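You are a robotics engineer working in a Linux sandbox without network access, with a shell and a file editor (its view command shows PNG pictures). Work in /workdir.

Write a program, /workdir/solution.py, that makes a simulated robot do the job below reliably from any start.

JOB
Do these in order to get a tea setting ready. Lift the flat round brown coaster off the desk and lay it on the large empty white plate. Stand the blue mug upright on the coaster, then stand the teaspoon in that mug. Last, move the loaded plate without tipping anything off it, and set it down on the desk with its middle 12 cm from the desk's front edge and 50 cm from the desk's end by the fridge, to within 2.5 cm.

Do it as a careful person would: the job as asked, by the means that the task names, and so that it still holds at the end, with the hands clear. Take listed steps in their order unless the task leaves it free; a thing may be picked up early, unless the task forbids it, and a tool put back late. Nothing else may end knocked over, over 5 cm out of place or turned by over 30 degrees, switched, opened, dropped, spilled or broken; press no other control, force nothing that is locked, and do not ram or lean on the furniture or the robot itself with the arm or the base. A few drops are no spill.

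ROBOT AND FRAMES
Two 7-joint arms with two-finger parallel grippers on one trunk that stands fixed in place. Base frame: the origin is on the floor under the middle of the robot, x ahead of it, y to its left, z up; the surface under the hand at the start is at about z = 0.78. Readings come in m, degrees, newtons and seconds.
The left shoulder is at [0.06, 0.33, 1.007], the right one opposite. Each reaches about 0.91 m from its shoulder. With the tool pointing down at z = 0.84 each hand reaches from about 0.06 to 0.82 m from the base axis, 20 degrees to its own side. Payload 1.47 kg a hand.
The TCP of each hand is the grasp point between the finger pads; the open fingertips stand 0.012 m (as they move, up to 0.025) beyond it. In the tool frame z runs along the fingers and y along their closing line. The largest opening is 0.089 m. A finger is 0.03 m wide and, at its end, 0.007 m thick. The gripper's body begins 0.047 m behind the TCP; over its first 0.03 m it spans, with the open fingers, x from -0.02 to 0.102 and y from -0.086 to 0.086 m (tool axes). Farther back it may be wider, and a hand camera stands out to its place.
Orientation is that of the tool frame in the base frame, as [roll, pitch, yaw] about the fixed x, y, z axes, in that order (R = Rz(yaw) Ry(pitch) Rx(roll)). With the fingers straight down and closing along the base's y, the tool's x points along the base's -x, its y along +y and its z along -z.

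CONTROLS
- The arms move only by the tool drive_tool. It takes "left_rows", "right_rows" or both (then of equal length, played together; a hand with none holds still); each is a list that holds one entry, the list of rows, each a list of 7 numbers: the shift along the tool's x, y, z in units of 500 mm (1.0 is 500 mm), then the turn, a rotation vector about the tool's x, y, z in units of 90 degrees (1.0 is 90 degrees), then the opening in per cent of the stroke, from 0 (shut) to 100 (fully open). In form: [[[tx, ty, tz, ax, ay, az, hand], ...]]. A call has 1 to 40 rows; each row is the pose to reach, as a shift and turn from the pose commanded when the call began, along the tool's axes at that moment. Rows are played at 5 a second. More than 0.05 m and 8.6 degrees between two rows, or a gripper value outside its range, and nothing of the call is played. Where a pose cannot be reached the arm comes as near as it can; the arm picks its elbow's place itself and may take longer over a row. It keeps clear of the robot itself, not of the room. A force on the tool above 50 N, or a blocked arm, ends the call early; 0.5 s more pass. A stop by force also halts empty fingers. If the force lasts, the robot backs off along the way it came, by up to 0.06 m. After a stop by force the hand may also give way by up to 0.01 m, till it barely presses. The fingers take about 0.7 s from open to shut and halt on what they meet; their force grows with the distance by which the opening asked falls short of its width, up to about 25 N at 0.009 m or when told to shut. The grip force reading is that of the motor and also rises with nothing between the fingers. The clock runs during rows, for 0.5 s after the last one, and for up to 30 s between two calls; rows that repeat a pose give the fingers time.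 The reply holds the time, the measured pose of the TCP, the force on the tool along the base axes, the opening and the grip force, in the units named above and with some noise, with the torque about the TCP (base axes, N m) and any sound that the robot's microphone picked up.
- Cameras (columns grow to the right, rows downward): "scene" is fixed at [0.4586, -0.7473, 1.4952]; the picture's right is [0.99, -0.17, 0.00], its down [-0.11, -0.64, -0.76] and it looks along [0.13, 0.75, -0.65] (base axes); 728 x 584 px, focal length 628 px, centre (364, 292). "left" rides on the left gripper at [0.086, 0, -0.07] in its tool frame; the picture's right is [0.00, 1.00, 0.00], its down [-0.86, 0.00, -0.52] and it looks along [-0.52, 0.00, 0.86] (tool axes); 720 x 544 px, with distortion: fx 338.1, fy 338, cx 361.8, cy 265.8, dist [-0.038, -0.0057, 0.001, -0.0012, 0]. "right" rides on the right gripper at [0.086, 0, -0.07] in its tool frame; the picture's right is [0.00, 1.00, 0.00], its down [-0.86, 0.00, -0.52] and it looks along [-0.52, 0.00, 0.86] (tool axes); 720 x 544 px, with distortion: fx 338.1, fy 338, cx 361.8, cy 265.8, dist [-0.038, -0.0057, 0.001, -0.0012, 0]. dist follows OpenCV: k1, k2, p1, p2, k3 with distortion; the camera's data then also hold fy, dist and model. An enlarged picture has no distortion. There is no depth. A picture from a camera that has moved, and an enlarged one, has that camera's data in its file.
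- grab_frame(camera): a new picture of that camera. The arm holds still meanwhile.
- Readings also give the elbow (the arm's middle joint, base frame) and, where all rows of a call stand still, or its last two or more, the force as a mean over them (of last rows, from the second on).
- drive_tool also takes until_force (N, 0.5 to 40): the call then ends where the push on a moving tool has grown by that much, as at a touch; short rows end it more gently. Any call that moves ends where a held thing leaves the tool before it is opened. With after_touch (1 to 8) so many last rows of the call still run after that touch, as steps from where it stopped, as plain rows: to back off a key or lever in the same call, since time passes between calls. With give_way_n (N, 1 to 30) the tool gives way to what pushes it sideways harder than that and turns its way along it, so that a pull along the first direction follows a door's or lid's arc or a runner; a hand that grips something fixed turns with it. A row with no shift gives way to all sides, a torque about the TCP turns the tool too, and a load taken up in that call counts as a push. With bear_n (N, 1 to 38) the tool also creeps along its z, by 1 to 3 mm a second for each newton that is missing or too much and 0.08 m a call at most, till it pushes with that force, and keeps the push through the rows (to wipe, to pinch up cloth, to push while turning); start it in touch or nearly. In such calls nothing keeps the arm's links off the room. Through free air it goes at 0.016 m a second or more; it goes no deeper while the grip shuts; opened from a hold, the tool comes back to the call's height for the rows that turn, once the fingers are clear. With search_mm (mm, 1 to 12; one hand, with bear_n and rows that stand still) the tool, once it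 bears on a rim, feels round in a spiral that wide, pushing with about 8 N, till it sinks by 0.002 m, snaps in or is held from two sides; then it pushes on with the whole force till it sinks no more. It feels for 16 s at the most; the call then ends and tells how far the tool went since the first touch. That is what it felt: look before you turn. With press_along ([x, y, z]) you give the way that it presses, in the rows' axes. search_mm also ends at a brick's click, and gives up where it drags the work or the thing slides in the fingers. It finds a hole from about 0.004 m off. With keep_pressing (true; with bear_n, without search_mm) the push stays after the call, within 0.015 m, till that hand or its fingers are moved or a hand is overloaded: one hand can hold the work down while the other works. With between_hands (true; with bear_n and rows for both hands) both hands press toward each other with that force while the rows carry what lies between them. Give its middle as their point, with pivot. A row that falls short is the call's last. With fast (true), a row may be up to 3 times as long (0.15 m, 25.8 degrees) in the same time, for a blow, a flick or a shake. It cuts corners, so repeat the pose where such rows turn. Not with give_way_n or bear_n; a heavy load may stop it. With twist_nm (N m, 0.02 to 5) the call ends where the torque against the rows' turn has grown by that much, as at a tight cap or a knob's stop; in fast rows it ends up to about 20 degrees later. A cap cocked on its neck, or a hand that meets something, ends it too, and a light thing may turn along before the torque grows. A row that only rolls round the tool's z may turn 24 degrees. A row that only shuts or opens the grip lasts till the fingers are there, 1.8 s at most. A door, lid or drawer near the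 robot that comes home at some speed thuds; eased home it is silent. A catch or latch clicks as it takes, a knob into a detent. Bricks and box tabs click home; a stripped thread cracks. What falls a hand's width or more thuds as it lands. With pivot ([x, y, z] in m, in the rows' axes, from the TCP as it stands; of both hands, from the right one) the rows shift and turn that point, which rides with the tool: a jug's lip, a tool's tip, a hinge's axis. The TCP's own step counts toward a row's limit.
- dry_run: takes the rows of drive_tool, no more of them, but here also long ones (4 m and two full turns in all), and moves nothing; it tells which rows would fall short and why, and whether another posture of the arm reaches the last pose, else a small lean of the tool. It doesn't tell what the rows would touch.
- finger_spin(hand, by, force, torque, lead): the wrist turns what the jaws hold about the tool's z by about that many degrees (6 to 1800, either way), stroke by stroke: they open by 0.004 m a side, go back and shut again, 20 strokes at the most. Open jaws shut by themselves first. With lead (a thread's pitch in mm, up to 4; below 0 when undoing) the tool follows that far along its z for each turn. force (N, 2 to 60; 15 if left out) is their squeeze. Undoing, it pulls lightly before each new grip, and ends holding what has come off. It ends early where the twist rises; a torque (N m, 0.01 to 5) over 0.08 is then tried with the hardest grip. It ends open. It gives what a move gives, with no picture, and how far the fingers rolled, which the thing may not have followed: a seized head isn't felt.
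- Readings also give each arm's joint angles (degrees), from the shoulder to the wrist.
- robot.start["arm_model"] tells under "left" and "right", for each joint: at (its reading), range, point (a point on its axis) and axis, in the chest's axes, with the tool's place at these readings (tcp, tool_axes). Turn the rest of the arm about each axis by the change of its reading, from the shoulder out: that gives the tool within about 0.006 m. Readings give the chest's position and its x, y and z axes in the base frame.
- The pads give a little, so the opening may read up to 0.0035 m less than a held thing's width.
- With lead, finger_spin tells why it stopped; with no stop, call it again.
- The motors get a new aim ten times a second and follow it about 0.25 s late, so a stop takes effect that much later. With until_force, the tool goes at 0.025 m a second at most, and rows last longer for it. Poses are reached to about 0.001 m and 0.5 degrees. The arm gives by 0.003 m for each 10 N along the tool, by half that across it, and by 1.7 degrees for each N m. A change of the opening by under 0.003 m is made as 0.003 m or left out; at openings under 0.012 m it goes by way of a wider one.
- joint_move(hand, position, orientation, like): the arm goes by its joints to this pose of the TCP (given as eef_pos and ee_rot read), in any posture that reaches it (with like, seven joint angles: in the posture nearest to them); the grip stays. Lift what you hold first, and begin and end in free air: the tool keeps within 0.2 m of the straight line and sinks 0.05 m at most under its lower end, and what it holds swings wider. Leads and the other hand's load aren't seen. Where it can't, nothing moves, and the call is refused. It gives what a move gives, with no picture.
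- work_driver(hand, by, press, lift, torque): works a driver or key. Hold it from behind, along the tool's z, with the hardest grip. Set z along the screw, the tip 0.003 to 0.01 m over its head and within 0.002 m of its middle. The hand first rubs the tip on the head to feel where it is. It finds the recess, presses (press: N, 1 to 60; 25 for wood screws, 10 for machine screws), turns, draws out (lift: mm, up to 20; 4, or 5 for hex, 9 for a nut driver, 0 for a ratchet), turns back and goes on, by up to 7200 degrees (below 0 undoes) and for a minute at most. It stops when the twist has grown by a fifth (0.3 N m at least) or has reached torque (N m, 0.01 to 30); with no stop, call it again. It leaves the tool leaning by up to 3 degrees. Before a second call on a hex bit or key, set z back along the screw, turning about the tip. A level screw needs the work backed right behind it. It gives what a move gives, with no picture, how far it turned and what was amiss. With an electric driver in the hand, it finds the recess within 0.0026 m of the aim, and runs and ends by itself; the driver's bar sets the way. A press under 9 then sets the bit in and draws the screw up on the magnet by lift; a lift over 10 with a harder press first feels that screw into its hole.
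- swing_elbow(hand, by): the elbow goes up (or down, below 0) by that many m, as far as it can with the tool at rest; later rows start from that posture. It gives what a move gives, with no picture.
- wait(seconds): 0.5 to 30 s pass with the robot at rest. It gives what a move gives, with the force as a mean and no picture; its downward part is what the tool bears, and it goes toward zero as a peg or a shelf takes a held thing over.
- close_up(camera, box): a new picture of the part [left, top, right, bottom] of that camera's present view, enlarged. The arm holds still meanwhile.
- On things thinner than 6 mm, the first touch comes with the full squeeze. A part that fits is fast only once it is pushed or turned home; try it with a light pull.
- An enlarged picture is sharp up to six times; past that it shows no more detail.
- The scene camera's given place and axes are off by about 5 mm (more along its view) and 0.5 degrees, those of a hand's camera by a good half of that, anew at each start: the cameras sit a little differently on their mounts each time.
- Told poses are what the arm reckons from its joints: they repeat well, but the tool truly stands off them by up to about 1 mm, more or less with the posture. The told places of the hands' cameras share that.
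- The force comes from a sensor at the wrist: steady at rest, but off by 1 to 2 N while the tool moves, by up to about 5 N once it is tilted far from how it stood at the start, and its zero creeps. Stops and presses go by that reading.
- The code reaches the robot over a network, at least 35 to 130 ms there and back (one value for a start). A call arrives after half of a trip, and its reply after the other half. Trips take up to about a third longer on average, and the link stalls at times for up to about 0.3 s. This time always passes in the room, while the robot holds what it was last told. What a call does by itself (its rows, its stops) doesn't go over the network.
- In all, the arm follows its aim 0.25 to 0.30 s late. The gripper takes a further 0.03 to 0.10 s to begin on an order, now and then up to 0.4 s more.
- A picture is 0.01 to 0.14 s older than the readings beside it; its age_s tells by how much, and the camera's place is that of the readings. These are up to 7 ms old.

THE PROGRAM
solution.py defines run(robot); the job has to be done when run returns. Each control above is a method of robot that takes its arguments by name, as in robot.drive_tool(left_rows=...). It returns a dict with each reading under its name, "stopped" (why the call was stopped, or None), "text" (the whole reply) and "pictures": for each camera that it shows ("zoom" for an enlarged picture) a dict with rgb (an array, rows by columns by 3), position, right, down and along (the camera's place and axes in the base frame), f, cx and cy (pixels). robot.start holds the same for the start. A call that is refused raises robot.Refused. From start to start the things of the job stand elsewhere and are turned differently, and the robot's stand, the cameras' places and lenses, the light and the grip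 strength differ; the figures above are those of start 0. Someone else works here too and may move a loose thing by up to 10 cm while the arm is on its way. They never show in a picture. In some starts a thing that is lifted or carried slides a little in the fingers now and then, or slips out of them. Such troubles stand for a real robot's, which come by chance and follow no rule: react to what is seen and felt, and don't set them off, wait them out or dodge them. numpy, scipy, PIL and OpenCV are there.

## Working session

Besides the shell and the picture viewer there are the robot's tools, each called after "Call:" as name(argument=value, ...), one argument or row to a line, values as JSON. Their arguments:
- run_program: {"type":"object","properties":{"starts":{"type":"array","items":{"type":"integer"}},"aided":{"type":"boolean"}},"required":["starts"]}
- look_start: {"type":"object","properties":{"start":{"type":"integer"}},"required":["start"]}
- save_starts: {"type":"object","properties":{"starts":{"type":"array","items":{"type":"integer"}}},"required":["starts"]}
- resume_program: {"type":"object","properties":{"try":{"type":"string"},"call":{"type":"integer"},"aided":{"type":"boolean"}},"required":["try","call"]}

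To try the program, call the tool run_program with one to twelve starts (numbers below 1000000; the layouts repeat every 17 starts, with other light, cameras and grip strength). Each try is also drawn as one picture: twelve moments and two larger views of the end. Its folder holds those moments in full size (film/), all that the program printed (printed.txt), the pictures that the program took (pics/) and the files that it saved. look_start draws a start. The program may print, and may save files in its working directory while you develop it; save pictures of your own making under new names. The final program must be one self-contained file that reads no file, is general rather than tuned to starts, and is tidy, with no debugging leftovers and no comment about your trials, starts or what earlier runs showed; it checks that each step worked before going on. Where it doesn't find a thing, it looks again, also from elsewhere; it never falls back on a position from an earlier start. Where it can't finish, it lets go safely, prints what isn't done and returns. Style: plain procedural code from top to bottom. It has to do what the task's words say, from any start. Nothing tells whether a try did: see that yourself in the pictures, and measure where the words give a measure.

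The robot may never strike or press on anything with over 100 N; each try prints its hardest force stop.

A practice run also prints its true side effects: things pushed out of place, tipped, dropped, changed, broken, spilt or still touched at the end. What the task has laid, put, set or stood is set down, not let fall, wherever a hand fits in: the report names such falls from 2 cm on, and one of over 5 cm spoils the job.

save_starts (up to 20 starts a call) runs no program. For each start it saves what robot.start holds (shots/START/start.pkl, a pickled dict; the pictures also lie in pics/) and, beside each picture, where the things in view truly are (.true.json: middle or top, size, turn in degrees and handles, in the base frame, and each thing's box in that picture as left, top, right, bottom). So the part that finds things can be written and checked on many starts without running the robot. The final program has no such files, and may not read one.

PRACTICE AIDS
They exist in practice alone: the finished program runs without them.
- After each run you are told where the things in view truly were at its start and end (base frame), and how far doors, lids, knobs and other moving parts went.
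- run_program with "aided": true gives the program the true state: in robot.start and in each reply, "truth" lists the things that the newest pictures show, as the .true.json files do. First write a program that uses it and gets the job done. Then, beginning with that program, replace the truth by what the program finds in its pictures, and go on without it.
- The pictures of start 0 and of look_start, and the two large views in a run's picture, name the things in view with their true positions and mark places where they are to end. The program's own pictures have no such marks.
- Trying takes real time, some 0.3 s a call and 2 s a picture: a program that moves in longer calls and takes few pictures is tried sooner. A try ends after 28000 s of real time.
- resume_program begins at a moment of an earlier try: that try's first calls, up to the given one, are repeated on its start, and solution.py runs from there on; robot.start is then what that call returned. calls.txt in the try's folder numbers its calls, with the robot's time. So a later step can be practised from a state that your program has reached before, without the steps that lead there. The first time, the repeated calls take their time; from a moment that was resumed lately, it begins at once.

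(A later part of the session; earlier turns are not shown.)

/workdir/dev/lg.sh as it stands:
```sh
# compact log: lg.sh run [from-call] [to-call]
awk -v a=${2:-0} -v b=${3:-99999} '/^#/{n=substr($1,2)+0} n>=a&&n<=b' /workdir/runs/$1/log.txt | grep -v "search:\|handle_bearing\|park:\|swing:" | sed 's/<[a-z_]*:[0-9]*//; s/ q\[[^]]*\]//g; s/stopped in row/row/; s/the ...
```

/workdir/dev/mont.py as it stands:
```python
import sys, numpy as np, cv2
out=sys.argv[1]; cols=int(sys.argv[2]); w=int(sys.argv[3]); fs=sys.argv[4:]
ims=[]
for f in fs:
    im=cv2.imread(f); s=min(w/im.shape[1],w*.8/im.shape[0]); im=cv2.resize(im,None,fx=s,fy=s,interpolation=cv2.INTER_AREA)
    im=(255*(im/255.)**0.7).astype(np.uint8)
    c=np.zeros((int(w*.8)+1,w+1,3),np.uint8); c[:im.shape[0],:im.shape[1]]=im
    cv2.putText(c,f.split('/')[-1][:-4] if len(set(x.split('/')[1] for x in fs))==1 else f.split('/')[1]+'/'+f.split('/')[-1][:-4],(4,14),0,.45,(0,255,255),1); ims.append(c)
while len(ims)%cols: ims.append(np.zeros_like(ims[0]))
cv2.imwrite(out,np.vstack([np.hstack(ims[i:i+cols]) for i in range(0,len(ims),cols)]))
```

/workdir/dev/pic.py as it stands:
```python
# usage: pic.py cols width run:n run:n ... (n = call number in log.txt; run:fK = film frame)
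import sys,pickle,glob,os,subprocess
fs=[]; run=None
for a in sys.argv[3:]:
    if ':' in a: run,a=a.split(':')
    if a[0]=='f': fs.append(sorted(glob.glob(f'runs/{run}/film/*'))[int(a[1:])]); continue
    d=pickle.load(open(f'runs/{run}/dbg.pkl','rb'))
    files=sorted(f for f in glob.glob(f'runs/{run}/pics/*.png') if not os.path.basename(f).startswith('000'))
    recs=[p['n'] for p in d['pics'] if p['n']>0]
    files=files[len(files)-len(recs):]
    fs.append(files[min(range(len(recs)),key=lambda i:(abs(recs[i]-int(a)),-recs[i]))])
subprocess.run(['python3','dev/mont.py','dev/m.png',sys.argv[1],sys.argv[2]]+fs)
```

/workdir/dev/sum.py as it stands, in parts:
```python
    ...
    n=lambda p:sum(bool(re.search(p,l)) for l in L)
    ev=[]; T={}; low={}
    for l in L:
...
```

Call:
run_program(
  starts=[207,221,222,223,224,226,227,229,237,241,245,246],
  aided=true,
)

```text
start 207: the program ran to its end; ended at 223 s after 145 calls; force stops 0; side effects: none; picture: runs/024_start207/film.png
truly, at the start (base frame, m): coaster middle [0.495, 0.188, 0.783], turned -59.0 degrees; side plate middle [0.585, -0.082, 0.79], turned -171.0 degrees; mug middle [0.824, 0.156, 0.827], turned -13.0 degrees; teaspoon middle [0.65, -0.508, 0.787], turned -8.0 degrees; desk top fridge end top [0.69, 0.16, 0.78], turned -90.0 degrees; green rag middle [0.453, 0.459, 0.787], its own corners [[0.347, 0.531, 0.783], [0.349, 0.516, 0.79], [0.526, 0.55, 0.79], [0.525, 0.553, 0.783]], 53% lying open; wide desk drawer middle [0.552, 0.174, 0.67], slid to 0.0 (shut 0.0, open 0.34)
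truly, at the end (base frame, m): coaster middle [0.455, 0.068, 0.789], turned -58.0 degrees; side plate middle [0.456, 0.072, 0.79], turned -171.0 degrees; mug middle [0.469, 0.052, 0.84], turned -40.0 degrees; teaspoon middle [0.463, 0.08, 0.862], turned -129.0 degrees; desk top fridge end top [0.69, 0.16, 0.78], turned -90.0 degrees; green rag middle [0.453, 0.459, 0.787], its own corners [[0.347, 0.531, 0.783], [0.349, 0.516, 0.79], [0.526, 0.55, 0.79], [0.525, 0.553, 0.783]], 53% lying open; lid middle [0.73, -0.6, 0.978], turned -82.0 degrees
truly, parts that move: wide desk drawer slides from 0 (shut) to 340 (open) mm: 0 at the start, 0 to 0 on the way, 0 at the end; chair seat turns from 0 (shut) to 360 (open) degrees: 0 at the start, 0 to 0 on the way, 0 at the end; top desk drawer slides from 0 (shut) to 340 (open) mm: 0 at the start, 0 to 0 on the way, 0 at the end
The tea setting is ready.
END calls 145 t 222.7

start 221: the program ran to its end; ended at 239 s after 168 calls; force stops 0; side effects: none; picture: runs/024_start221/film.png
truly, at the start (base frame, m): coaster middle [0.482, 0.204, 0.783], turned -38.0 degrees; side plate middle [0.594, -0.025, 0.79], turned 81.0 degrees; mug middle [0.917, 0.137, 0.827], turned -160.0 degrees; teaspoon middle [0.523, -0.289, 0.787], turned -159.0 degrees; desk top fridge end top [0.69, 0.21, 0.78], turned -90.0 degrees
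truly, at the end (base frame, m): coaster middle [0.461, 0.13, 0.789], turned -37.0 degrees; side plate middle [0.458, 0.125, 0.79], turned 81.0 degrees; mug middle [0.45, 0.138, 0.84], turned 166.0 degrees; teaspoon middle [0.469, 0.16, 0.865], turned -106.0 degrees; desk top fridge end top [0.69, 0.21, 0.78], turned -90.0 degrees; green rag middle [0.453, 0.509, 0.787], its own corners [[0.347, 0.581, 0.783], [0.349, 0.566, 0.79], [0.526, 0.6, 0.79], [0.525, 0.603, 0.783]], 53% lying open; lid middle [0.73, -0.55, 0.978], turned -82.0 degrees; plum drink bottle middle [0.73, -0.55, 0.881], turned -82.0 degrees
truly, parts that move: chair seat turns from 0 (shut) to 360 (open) degrees: 0 at the start, 0 to 0 on the way, 0 at the end
The tea setting is ready.
END calls 168 t 239.3

start 222: the program ran to its end; ended at 266 s after 183 calls; force stops 0; side effects: none; picture: runs/024_start222/film.png
truly, at the start (base frame, m): coaster middle [0.547, 0.369, 0.783], turned -44.0 degrees; side plate middle [0.526, 0.059, 0.79], turned -170.0 degrees; mug middle [0.727, 0.079, 0.827], turned 144.0 degrees; teaspoon middle [0.489, -0.272, 0.787], turned -42.0 degrees; desk top fridge end top [0.69, 0.26, 0.78], turned -90.0 degrees
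truly, at the end (base frame, m): coaster middle [0.467, 0.171, 0.789], turned -45.0 degrees; side plate middle [0.464, 0.173, 0.79], turned -170.0 degrees; mug middle [0.453, 0.177, 0.84], turned 145.0 degrees; teaspoon middle [0.468, 0.186, 0.861], turned -90.0 degrees; desk top fridge end top [0.69, 0.26, 0.78], turned -90.0 degrees; lid middle [0.73, -0.5, 0.978], turned -82.0 degrees; green rag middle [0.453, 0.559, 0.787], its own corners [[0.347, 0.631, 0.783], [0.349, 0.616, 0.79], [0.526, 0.65, 0.79], [0.525, 0.653, 0.783]], 53% lying open; plum drink bottle middle [0.73, -0.5, 0.881], turned -82.0 degrees
truly, parts that move: chair seat turns from 0 (shut) to 360 (open) degrees: 0 at the start, 0 to 0 on the way, 0 at the end; top desk drawer slides from 0 (shut) to 340 (open) mm: 0 at the start, 0 to 0 on the way, 0 at the end
The tea setting is ready.
END calls 183 t 266.1

start 223: the program ran to its end; ended at 272 s after 172 calls; force stops 0; side effects: none; picture: runs/024_start223/film.png
truly, at the start (base frame, m): coaster middle [0.464, 0.274, 0.783], turned 6.0 degrees; side plate middle [0.486, 0.008, 0.79], turned 82.0 degrees; mug middle [0.913, 0.317, 0.827], turned 19.0 degrees; teaspoon middle [0.547, -0.304, 0.787], turned 79.0 degrees; desk top fridge end top [0.69, 0.26, 0.78], turned -90.0 degrees; green rag middle [0.453, 0.559, 0.787], its own corners [[0.347, 0.631, 0.783], [0.349, 0.616, 0.79], [0.526, 0.65, 0.79], [0.525, 0.653, 0.783]], 53% lying open
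truly, at the end (base frame, m): coaster middle [0.461, 0.166, 0.789], turned 8.0 degrees; side plate middle [0.462, 0.172, 0.79], turned 83.0 degrees; mug middle [0.48, 0.147, 0.84], turned -34.0 degrees; teaspoon middle [0.467, 0.181, 0.864], turned -95.0 degrees; desk top fridge end top [0.69, 0.26, 0.78], turned -90.0 degrees; lid middle [0.73, -0.5, 0.978], turned -82.0 degrees; green rag middle [0.453, 0.559, 0.787], its own corners [[0.347, 0.631, 0.783], [0.349, 0.616, 0.79], [0.526, 0.65, 0.79], [0.525, 0.653, 0.783]], 53% lying open; plum drink bottle middle [0.73, -0.5, 0.881], turned -82.0 degrees
truly, parts that move: chair seat turns from 0 (shut) to 360 (open) degrees: 0 at the start, 0 to 0 on the way, 0 at the end
The tea setting is ready.
END calls 172 t 272.0

start 224: the program ran to its end; ended at 227 s after 146 calls; force stops 0; side effects: none; picture: runs/024_start224/film.png
truly, at the start (base frame, m): coaster middle [0.495, 0.188, 0.783], turned -59.0 degrees; side plate middle [0.585, -0.082, 0.79], turned -171.0 degrees; mug middle [0.824, 0.156, 0.827], turned -13.0 degrees; teaspoon middle [0.65, -0.508, 0.787], turned -8.0 degrees; desk top fridge end top [0.69, 0.16, 0.78], turned -90.0 degrees; green rag middle [0.453, 0.459, 0.787], its own corners [[0.347, 0.531, 0.783], [0.349, 0.516, 0.79], [0.526, 0.55, 0.79], [0.525, 0.553, 0.783]], 53% lying open
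truly, at the end (base frame, m): coaster middle [0.457, 0.073, 0.789], turned -60.0 degrees; side plate middle [0.458, 0.076, 0.79], turned -172.0 degrees; mug middle [0.472, 0.06, 0.84], turned -32.0 degrees; teaspoon middle [0.461, 0.086, 0.861], turned -130.0 degrees; desk top fridge end top [0.69, 0.16, 0.78], turned -90.0 degrees; green rag middle [0.453, 0.459, 0.787], its own corners [[0.347, 0.531, 0.783], [0.349, 0.516, 0.79], [0.526, 0.55, 0.79], [0.525, 0.553, 0.783]], 53% lying open; lid middle [0.73, -0.6, 0.978], turned -82.0 degrees
truly, parts that move: chair seat turns from 0 (shut) to 360 (open) degrees: 0 at the start, 0 to 0 on the way, 0 at the end; surface cleaner bottle trigger turns from 0 (shut) to 20 (open) degrees: -0 at the start, -0 to -0 on the way, -0 at the end
The tea setting is ready.
END calls 146 t 226.9

start 226: the program ran to its end; ended at 182 s after 122 calls; force stops 0; side effects: none; picture: runs/024_start226/film.png
truly, at the start (base frame, m): coaster middle [0.575, 0.21, 0.783], turned 61.0 degrees; side plate middle [0.576, -0.081, 0.79], turned 2.0 degrees; mug middle [0.803, 0.191, 0.827], turned -158.0 degrees; teaspoon middle [0.445, -0.272, 0.787], turned 31.0 degrees; desk top fridge end top [0.69, 0.21, 0.78], turned -90.0 degrees
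truly, at the end (base frame, m): coaster middle [0.576, -0.079, 0.789], turned 61.0 degrees; side plate middle [0.576, -0.081, 0.79], turned 2.0 degrees; mug middle [0.555, -0.075, 0.84], turned 178.0 degrees; teaspoon middle [0.576, -0.194, 0.798], turned -125.0 degrees; desk top fridge end top [0.69, 0.21, 0.78], turned -90.0 degrees; green rag middle [0.453, 0.509, 0.787], its own corners [[0.347, 0.581, 0.783], [0.349, 0.566, 0.79], [0.526, 0.6, 0.79], [0.525, 0.603, 0.783]], 53% lying open; plum drink bottle middle [0.73, -0.55, 0.881], turned -82.0 degrees
truly, parts that move: chair seat turns from 0 (shut) to 360 (open) degrees: 0 at the start, 0 to 0 on the way, 0 at the end; top desk drawer slides from 0 (shut) to 340 (open) mm: 0 at the start, 0 to 0 on the way, 0 at the end; middle desk drawer slides from 0 (shut) to 340 (open) mm: 0 at the start, 0 to 0 on the way, 0 at the end
Not done: teaspoon in the mug, plate at its place, setting whole at the end (the teaspoon is not to be seen).
END calls 122 t 181.7

start 227: the program ran to its end; ended at 218 s after 144 calls; force stops 0; side effects: none; picture: runs/024_start227/film.png
truly, at the start (base frame, m): coaster middle [0.486, 0.264, 0.783], turned 139.0 degrees; side plate middle [0.608, -0.02, 0.79], turned 6.0 degrees; mug middle [0.79, 0.223, 0.827], turned 42.0 degrees; teaspoon middle [0.597, -0.197, 0.787], turned 165.0 degrees; desk top fridge end top [0.69, 0.26, 0.78], turned -90.0 degrees
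truly, at the end (base frame, m): coaster middle [0.459, 0.168, 0.789], turned 155.0 degrees; side plate middle [0.459, 0.171, 0.79], turned 21.0 degrees; mug middle [0.474, 0.177, 0.84], turned 34.0 degrees; teaspoon middle [0.461, 0.186, 0.861], turned -89.0 degrees; desk top fridge end top [0.69, 0.26, 0.78], turned -90.0 degrees; lid middle [0.73, -0.5, 0.978], turned -82.0 degrees; green rag middle [0.453, 0.559, 0.787], its own corners [[0.347, 0.631, 0.783], [0.349, 0.616, 0.79], [0.526, 0.65, 0.79], [0.525, 0.653, 0.783]], 53% lying open; plum drink bottle middle [0.73, -0.5, 0.881], turned -82.0 degrees
truly, parts that move: chair seat turns from 0 (shut) to 360 (open) degrees: 0 at the start, 0 to 0 on the way, 0 at the end
The tea setting is ready.
END calls 144 t 217.7

start 229: the program ran to its end; ended at 248 s after 165 calls; force stops 0; side effects: none; picture: runs/024_start229/film.png
truly, at the start (base frame, m): coaster middle [0.463, 0.182, 0.783], turned -155.0 degrees; side plate middle [0.622, -0.034, 0.79], turned -95.0 degrees; mug middle [0.929, 0.256, 0.827], turned -152.0 degrees; teaspoon middle [0.437, -0.323, 0.787], turned -170.0 degrees; desk top fridge end top [0.69, 0.21, 0.78], turned -90.0 degrees
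truly, at the end (base frame, m): coaster middle [0.459, 0.122, 0.789], turned -153.0 degrees; side plate middle [0.46, 0.125, 0.79], turned -95.0 degrees; mug middle [0.442, 0.119, 0.84], turned 176.0 degrees; teaspoon middle [0.465, 0.136, 0.861], turned -102.0 degrees; desk top fridge end top [0.69, 0.21, 0.78], turned -90.0 degrees; green rag middle [0.453, 0.509, 0.787], its own corners [[0.347, 0.581, 0.783], [0.349, 0.566, 0.79], [0.526, 0.6, 0.79], [0.525, 0.603, 0.783]], 53% lying open; lid middle [0.73, -0.55, 0.978], turned -82.0 degrees; plum drink bottle middle [0.73, -0.55, 0.881], turned -82.0 degrees
truly, parts that move: chair seat turns from 0 (shut) to 360 (open) degrees: 0 at the start, 0 to 0 on the way, 0 at the end
The tea setting is ready.
END calls 165 t 248.2

start 237: the program ran to its end; ended at 231 s after 157 calls; force stops 0; side effects: none; picture: runs/024_start237/film.png
truly, at the start (base frame, m): coaster middle [0.427, 0.333, 0.783], turned -41.0 degrees; side plate middle [0.544, -0.013, 0.79], turned 99.0 degrees; mug middle [0.758, 0.024, 0.827], turned 15.0 degrees; teaspoon middle [0.591, -0.285, 0.787], turned 113.0 degrees; desk top fridge end top [0.69, 0.21, 0.78], turned -90.0 degrees
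truly, at the end (base frame, m): coaster middle [0.458, 0.118, 0.789], turned -42.0 degrees; side plate middle [0.459, 0.118, 0.79], turned 100.0 degrees; mug middle [0.477, 0.117, 0.84], turned -3.0 degrees; teaspoon middle [0.462, 0.138, 0.862], turned -96.0 degrees; desk top fridge end top [0.69, 0.21, 0.78], turned -90.0 degrees; green rag middle [0.453, 0.509, 0.787], its own corners [[0.347, 0.581, 0.783], [0.349, 0.566, 0.79], [0.526, 0.6, 0.79], [0.525, 0.603, 0.783]], 53% lying open; plum drink bottle middle [0.73, -0.55, 0.881], turned -82.0 degrees
truly, parts that move: wide desk drawer slides from 0 (shut) to 340 (open) mm: 0 at the start, 0 to 0 on the way, 0 at the end; chair seat turns from 0 (shut) to 360 (open) degrees: 0 at the start, 0 to 0 on the way, 0 at the end
The tea setting is ready.
END calls 157 t 230.6

start 241: the program ran to its end; ended at 233 s after 148 calls; force stops 0; side effects: none; picture: runs/024_start241/film.png
truly, at the start (base frame, m): coaster middle [0.495, 0.188, 0.783], turned -59.0 degrees; side plate middle [0.585, -0.082, 0.79], turned -171.0 degrees; mug middle [0.824, 0.156, 0.827], turned -13.0 degrees; teaspoon middle [0.65, -0.508, 0.787], turned -8.0 degrees; desk top fridge end top [0.69, 0.16, 0.78], turned -90.0 degrees; green rag middle [0.453, 0.459, 0.787], its own corners [[0.347, 0.531, 0.783], [0.349, 0.516, 0.79], [0.526, 0.55, 0.79], [0.525, 0.553, 0.783]], 53% lying open
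truly, at the end (base frame, m): coaster middle [0.454, 0.071, 0.789], turned -62.0 degrees; side plate middle [0.453, 0.072, 0.79], turned -173.0 degrees; mug middle [0.478, 0.057, 0.84], turned -30.0 degrees; teaspoon middle [0.465, 0.086, 0.863], turned -99.0 degrees; desk top fridge end top [0.69, 0.16, 0.78], turned -90.0 degrees; green rag middle [0.453, 0.459, 0.787], its own corners [[0.347, 0.531, 0.783], [0.349, 0.516, 0.79], [0.526, 0.55, 0.79], [0.525, 0.553, 0.783]], 53% lying open; lid middle [0.73, -0.6, 0.978], turned -82.0 degrees
truly, parts that move: chair seat turns from 0 (shut) to 360 (open) degrees: 0 at the start, 0 to 0 on the way, 0 at the end
The tea setting is ready.
END calls 148 t 232.9

start 245: the program ran to its end; ended at 330 s after 200 calls; force stops 0; side effects: none; picture: runs/024_start245/film.png
truly, at the start (base frame, m): coaster middle [0.673, 0.167, 0.783], turned 167.0 degrees; side plate middle [0.795, -0.017, 0.79], turned -179.0 degrees; mug middle [0.934, 0.175, 0.827], turned 90.0 degrees; teaspoon middle [0.492, -0.273, 0.787], turned 41.0 degrees; desk top fridge end top [0.74, 0.26, 0.78], turned -90.0 degrees
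truly, at the end (base frame, m): coaster middle [0.518, 0.177, 0.789], turned -164.0 degrees; side plate middle [0.517, 0.176, 0.79], turned -159.0 degrees; mug middle [0.529, 0.184, 0.84], turned 51.0 degrees; teaspoon middle [0.514, 0.191, 0.862], turned -88.0 degrees; desk top fridge end top [0.74, 0.26, 0.78], turned -90.0 degrees; green rag middle [0.503, 0.559, 0.787], its own corners [[0.397, 0.631, 0.783], [0.399, 0.616, 0.79], [0.576, 0.65, 0.79], [0.575, 0.653, 0.783]], 53% lying open; lid middle [0.78, -0.5, 0.978], turned -82.0 degrees
truly, parts that move: wide desk drawer slides from 0 (shut) to 340 (open) mm: 0 at the start, 0 to 0 on the way, 0 at the end; chair seat turns from 0 (shut) to 360 (open) degrees: 0 at the start, 0 to 0 on the way, 0 at the end; top desk drawer slides from 0 (shut) to 340 (open) mm: 0 at the start, 0 to 0 on the way, 0 at the end; middle desk drawer slides from 0 (shut) to 340 (open) mm: 0 at the start, 0 to 0 on the way, 0 at the end
The tea setting is ready.
END calls 200 t 330.3

start 246: the program ran to its end; ended at 224 s after 145 calls; force stops 0; side effects: none; picture: runs/024_start246/film.png
truly, at the start (base frame, m): coaster middle [0.463, 0.182, 0.783], turned -155.0 degrees; side plate middle [0.622, -0.034, 0.79], turned -95.0 degrees; mug middle [0.929, 0.256, 0.827], turned -152.0 degrees; teaspoon middle [0.437, -0.323, 0.787], turned -170.0 degrees; desk top fridge end top [0.69, 0.21, 0.78], turned -90.0 degrees; green rag middle [0.453, 0.509, 0.787], its own corners [[0.347, 0.581, 0.783], [0.349, 0.566, 0.79], [0.526, 0.6, 0.79], [0.525, 0.603, 0.783]], 53% lying open; wide desk drawer middle [0.552, 0.224, 0.67], slid to 0.0 (shut 0.0, open 0.34)
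truly, at the end (base frame, m): coaster middle [0.461, 0.118, 0.789], turned -153.0 degrees; side plate middle [0.458, 0.119, 0.79], turned -95.0 degrees; mug middle [0.444, 0.119, 0.84], turned 176.0 degrees; teaspoon middle [0.467, 0.138, 0.862], turned -103.0 degrees; desk top fridge end top [0.69, 0.21, 0.78], turned -90.0 degrees; green rag middle [0.453, 0.509, 0.787], its own corners [[0.347, 0.581, 0.783], [0.349, 0.566, 0.79], [0.526, 0.6, 0.79], [0.525, 0.603, 0.783]], 53% lying open; plum drink bottle middle [0.73, -0.55, 0.881], turned -82.0 degrees
truly, parts that move: wide desk drawer slides from 0 (shut) to 340 (open) mm: 0 at the start, 0 to 0 on the way, 0 at the end; chair seat turns from 0 (shut) to 360 (open) degrees: 0 at the start, 0 to 0 on the way, 0 at the end; top desk drawer slides from 0 (shut) to 340 (open) mm: 0 at the start, 0 to 0 on the way, 0 at the end
The tea setting is ready.
END calls 145 t 224.4
```

```bash
cd /workdir; python3 dev/sum.py 024; W=200 sh dev/lg.sh 024_start226 72 125 | grep -v "look_down\|rise"
```

```text
024_start207 c1 m1 s1 p1 slide0 off c4 m4 streak 0.09 0.09 0.25 0.26 0.22 0.23
024_start221 c2 m1 s1 p1 slide0 off c5 m9 streak 0.09 0.1 0.27 0.27 0.27 0.26
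      coaster locate:763<settle_pair:783 lr #22 NONE
      mug carry_mug:1001<stand_mug:1055 l #80 [0.594 -0.008] 0.82 err [-7 11]
024_start222 c1 m2 s2 p1 slide0 off c4 m5 streak 0.1 0.11 0.1 0.31 0.31 0.3 0.31
      #98 go_between  row 5 (right hand): the held thing left the tool
024_start223 c1 m2 s1 p1 slide0 off c6 m9 streak 0.09 0.09 0.27 0.29 0.24 0.26
024_start224 c1 m1 s1 p1 slide0 off c2 m3 streak 0.09 0.09 0.28 0.27 0.28 0.26
#74 t97 travel:573 r p[0.5375 -0.0935 1.0296] F[0.2 -0.4 -0.6] o0.0888 
   see plate inspect_setting:1030 r #75 [0.569 -0.082] 0.83 err [-7 -1]
   see mug inspect_setting:1030 r #75 [0.567 -0.076] 0.80 err [-6 -1]
   choose streak_in_mug 0.09664863337909205
#77 t109 travel:573 r p[0.4192 -0.2828 0.9296] F[0.0 -0.4 -0.6] o0.0600 
   see teaspoon take_spoon:1085 r #78 [0.448 -0.269] 0.91 err [3 3] yaw -1
#79 t114 take_spoon:1089 r p[0.4263 -0.2815 0.8552] F[-0.4 -0.1 -0.6] o0.0600 
   see teaspoon take_spoon:1085 r #80 [0.447 -0.269] 0.84 err [2 3] yaw -1
#81 t117 take_spoon:1089 r p[0.4251 -0.2819 0.8163] F[0.0 -0.5 -0.3] o0.0448 
#82 t118 grip:520 r p[0.4252 -0.2820 0.8163] F[-0.5 -0.7 0.0] o0.0200 
#83 t120 feel_down:530 r p[0.4259 -0.2818 0.8051] F[-0.5 -0.4 0.2] o0.0195 STOP row 7 (right hand): touch
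#84 t122 grip:520 r p[0.4259 -0.2818 0.8050] F[-0.2 -0.4 -0.5] o0.0080 
      T teaspoon [0.444, -0.271, 0.817] 30.0 tilt 0 [0.81, 0.825]
#85 t123 take_spoon:1095 r p[0.4255 -0.2820 0.8354] F[-0.1 -0.4 -0.8] o0.0080 
   choose choose_spoon_way [[ 4.47165016e-01 -2.69470418e-01  3.50000000e-02 -1.50000000e+02
   0.00000000e+00]
 [ 5.10000000e-01 -3.20000000e-01  3.50000000e-02 -1.50000000e+02
   0.00000000e+00]
 [ 5.10000000e-01 -3.20000000e-01  3.50000000e-02  7.65730685e+01
   0.00000000e+00]
 [ 5.10000000e-01 -3.20000000e-01  3.50000000e-02  7.65730685e+01
   7.50000000e+01]
 [ 5.39627572e-01 -1.93136906e-01  1.32000000e-01  7.65730685e+01
   7.50000000e+01]
 [ 5.65989177e-01 -8.01719678e-02  1.32000000e-01  7.65730685e+01
   7.50000000e+01]]
   see mug insert_spoon:1130 l #86 [0.574 -0.065] 0.71 err [1 10]
      T teaspoon [0.507, -0.322, 0.812] 30.0 tilt 1 [0.805, 0.82]
#87 t125 go_between:1124 r p[0.4882 -0.3326 0.8300] F[-0.2 -0.3 -0.6] o0.0080 
      T teaspoon [0.512, -0.318, 0.813] -132.0 tilt 0 [0.805, 0.82]
#88 t134 go_between:1124 r p[0.5268 -0.3012 0.8307] F[0.2 -0.8 -0.7] o0.0080 
      T teaspoon [0.51, -0.318, 0.813] -104.0 tilt 0 [0.805, 0.82]
#89 t137 go_between:1124 r p[0.5154 -0.2958 0.8307] F[-0.3 -0.3 -0.8] o0.0080 
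      T teaspoon [0.515, -0.3, 0.884] -102.0 tilt 75 [0.815, 0.954]
#90 t141 go_between:1124 r p[0.5123 -0.3108 0.9107] F[-0.4 0.6 -0.8] o0.0080 
      T teaspoon [0.576, -0.194, 0.798] -125.0 tilt 16 [0.774, 0.822]
#91 t142 go_between:1124 r p[0.5292 -0.2378 0.9660] F[-0.3 0.4 -0.9] o0.0000 STOP row 6 (right hand): the held thing left the tool; the commanded pose is now the measured one
#92 t144 grip:520 r p[0.5291 -0.2375 0.9662] F[-0.4 0.4 -0.5] o0.0248 
#100 t154 travel:573 r p[0.5372 -0.0940 1.0297] F[-0.1 -0.2 -0.7] o0.0888 
   see plate inspect_setting:1030 r #101 [0.569 -0.083] 0.82 err [-7 -2]
   see mug inspect_setting:1030 r #101 [0.567 -0.076] 0.80 err [-6 -1]
   choose streak_in_mug 0.09645901654856127
Not done: teaspoon in the mug, plate at its place, setting whole at the end (the teaspoon is not to be seen).
END calls 122 t 181.7Traceback (most recent call last):
  File "/workdir/dev/sum.py", line 21, in <module>
    'off c%d m%d'%(off(T['coaster'][0],T['side plate'][0]),off(ax,T['coaster'][0])),'streak',*[round(float(l.split()[-1]),2) for l in L if 'streak_in' in l],*[l for l in L if l.startswith(('Not','Still'))])
                                       ~^^^^^^^^^^^^^^
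KeyError: 'side plate'
```

View /workdir/runs/024_start226/film.png

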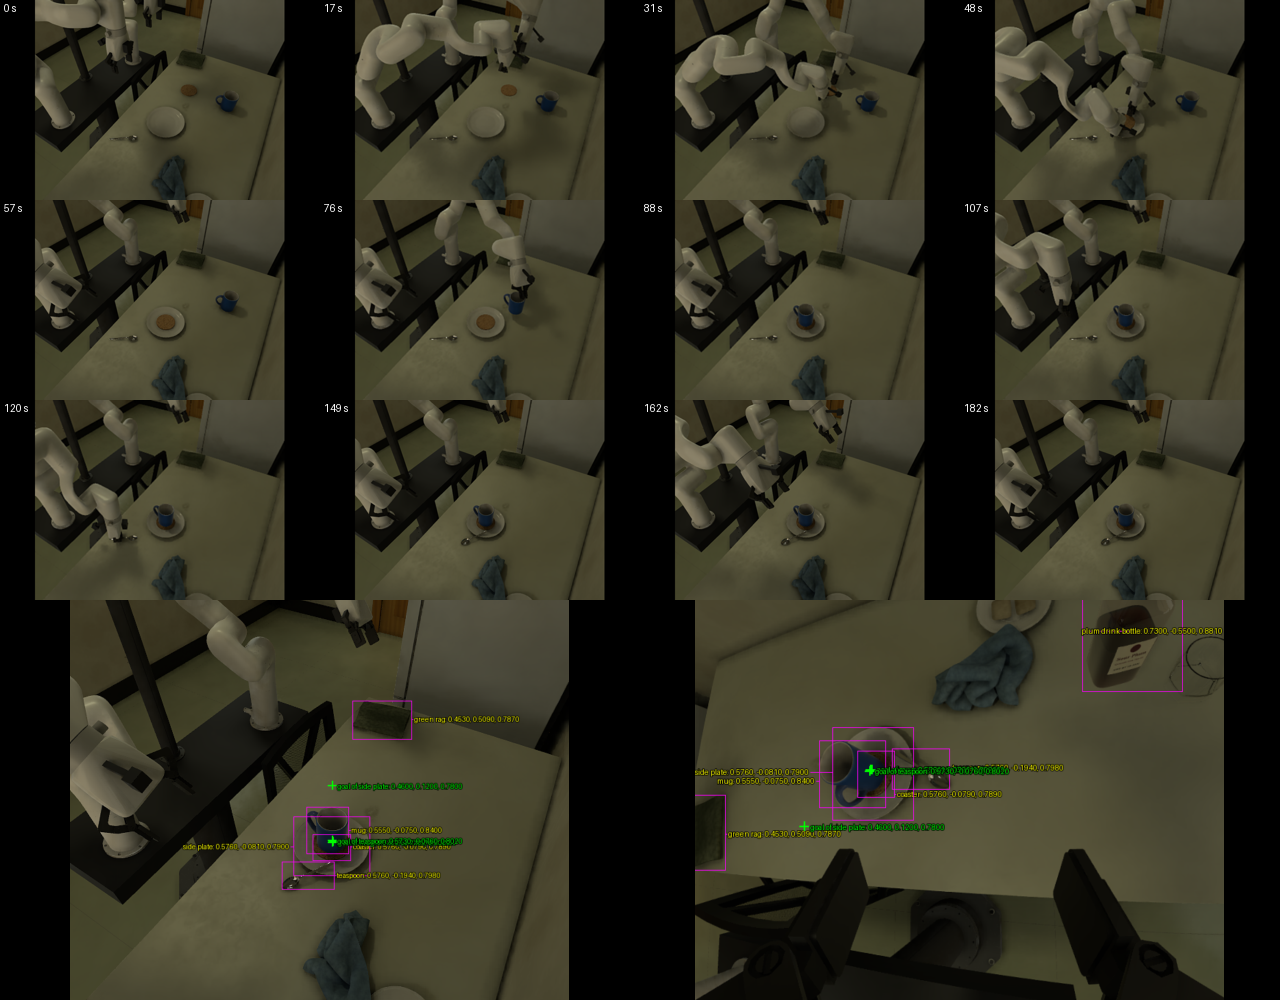

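```bash
cd /workdir; sed -i "s/^    ev=\[\]; T={}; low={}/    ev=[]; T={'side plate':(np.zeros(3),0,0)}; low={}/" dev/sum.py; python3 dev/sum.py 024 | tail -14; python3 dev/pic.py 2 720 024_start226:75 024_start226:101; cat dev/data.py | head -40; cat dev/t24.py | head -30
```

```text
024_start241 c1 m1 s1 p1 slide0 off c1 m9 streak 0.07 0.08 0.21 0.21 0.2 0.2
      mug insert_spoon:1130<stand_spoon:1158 l #85 [0.601 -0.101] 0.73 err [8 -14]
      mug drift:647<insert_spoon:1134 l #92 [0.603 -0.101] 0.72 err [10 -14]
024_start245 c1 m2 s1 p1 slide3 off c1 m7 streak 0.06 0.06 0.28 0.26 0.31 0.31
      coaster slide:840<lay_coaster:897 l #12 NONE
      coaster slide:840<lay_coaster:897 l #21 NONE
      #40 joint_move swing:556<travel:572 REFUSED it found no way there; nothing moved
      TXT left hand out of reach, approached as far as the arm can: row 12 (row 12: the arm is stretched; short by 0
      #42 joint_move swing:556<travel:572 REFUSED it found no way there; nothing moved
      TXT right hand out of reach, approached as far as the arm can: row 18 (row 18: the arm is stretched; short by 
      TXT left hand out of reach, approached as far as the arm can: row 12 (row 12: the arm is stretched; short by 0
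      mug insert_spoon:1130<stand_spoon:1158 l #137 [0.806 -0.026] 0.72 err [14 -3]
      mug drift:647<insert_spoon:1134 l #144 [0.809 -0.028] 0.70 err [17 -5]
024_start246 c1 m1 s1 p1 slide0 off c3 m2 streak 0.08 0.08 0.25 0.24 0.21 0.2
import pickle,json,glob,os,numpy as np,cv2
def start(i):
    s=pickle.load(open(f'/workdir/shots/{i}/start.pkl','rb')); T={}
    for cam in ['scene','left','right']:
        for t in json.load(open(f'/workdir/shots/{i}/pics/000_{cam}.true.json'))['things']: T[t['name']]=t
    return s,T
def hd(a): return np.array([np.cos(np.radians(a)),np.sin(np.radians(a)),0.0])
def mug_axis(t): return np.array(t['centre'])-0.019*hd(t['yaw'])
def loadpic(f):
    j=json.load(open(f[:-4]+'.json')); p={k:np.array(v) if isinstance(v,list) else v for k,v in j.items()}
    p['rgb']=cv2.imread(f)[:,:,::-1].copy(); return p
def runpics(run):
    """Yield (file, developed picture, truth) for a debug run; sets S like the program had it."""
    d=pickle.load(open(f'/workdir/runs/{run}/dbg.pkl','rb'))
    S.clear(); S.update(d['S']); S['last']={'plate':np.array(d['pics'][-1]['truth']['side plate']['centre'])}
    files=sorted(f for f in glob.glob(f'/workdir/runs/{run}/pics/*.png') if not os.path.basename(f).startswith('000'))
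    recs=[p for p in d['pics'] if p['n']>0]
    for f,r in zip(files,recs):
        def get(f=f,r=r):
            S['readings']=r['readings']; pic=dict(r['pic']); pic['rgb']=cv2.imread(f)[:,:,::-1].copy()
            return develop(pic,r['camera'])
        yield os.path.basename(f)[:-4],r['n'],get,r['truth']
for f in('p0_head','p1_see','p2_move','p3_job','data'): exec(open(f'dev/{f}.py').read())
import time
s,T=start(0); S.update(desk=0.78); load_arms(s); S['clutter']=np.zeros(grid(WORK_AREA,0.01,0).shape[:2])
mug_posts=lambda top:[]
for x in (0.42,0.46,0.52,0.6,0.7,0.8):
    row=[]
    for y in (-0.25,-0.15,-0.05,0.05,0.15,0.25):
        p=np.array([x,y,0.78]); t0=time.time()
        g=choose_plate_hold(p,p); h=choose_coaster_hold(p,'plate',[])
        w=lambda h:max(np.abs(posture(k,*v)[[2,4,6]]).max() for k,v in pair(h).items())
        row.append('P%3d/%2d:%3d C%3d/%2d:%3d'%(g['yaw'],g['splay'],w(g),h['yaw'],h['pitch'],w(h)))
    print(x,' | '.join(row),'%.1fs'%(time.time()-t0))
```

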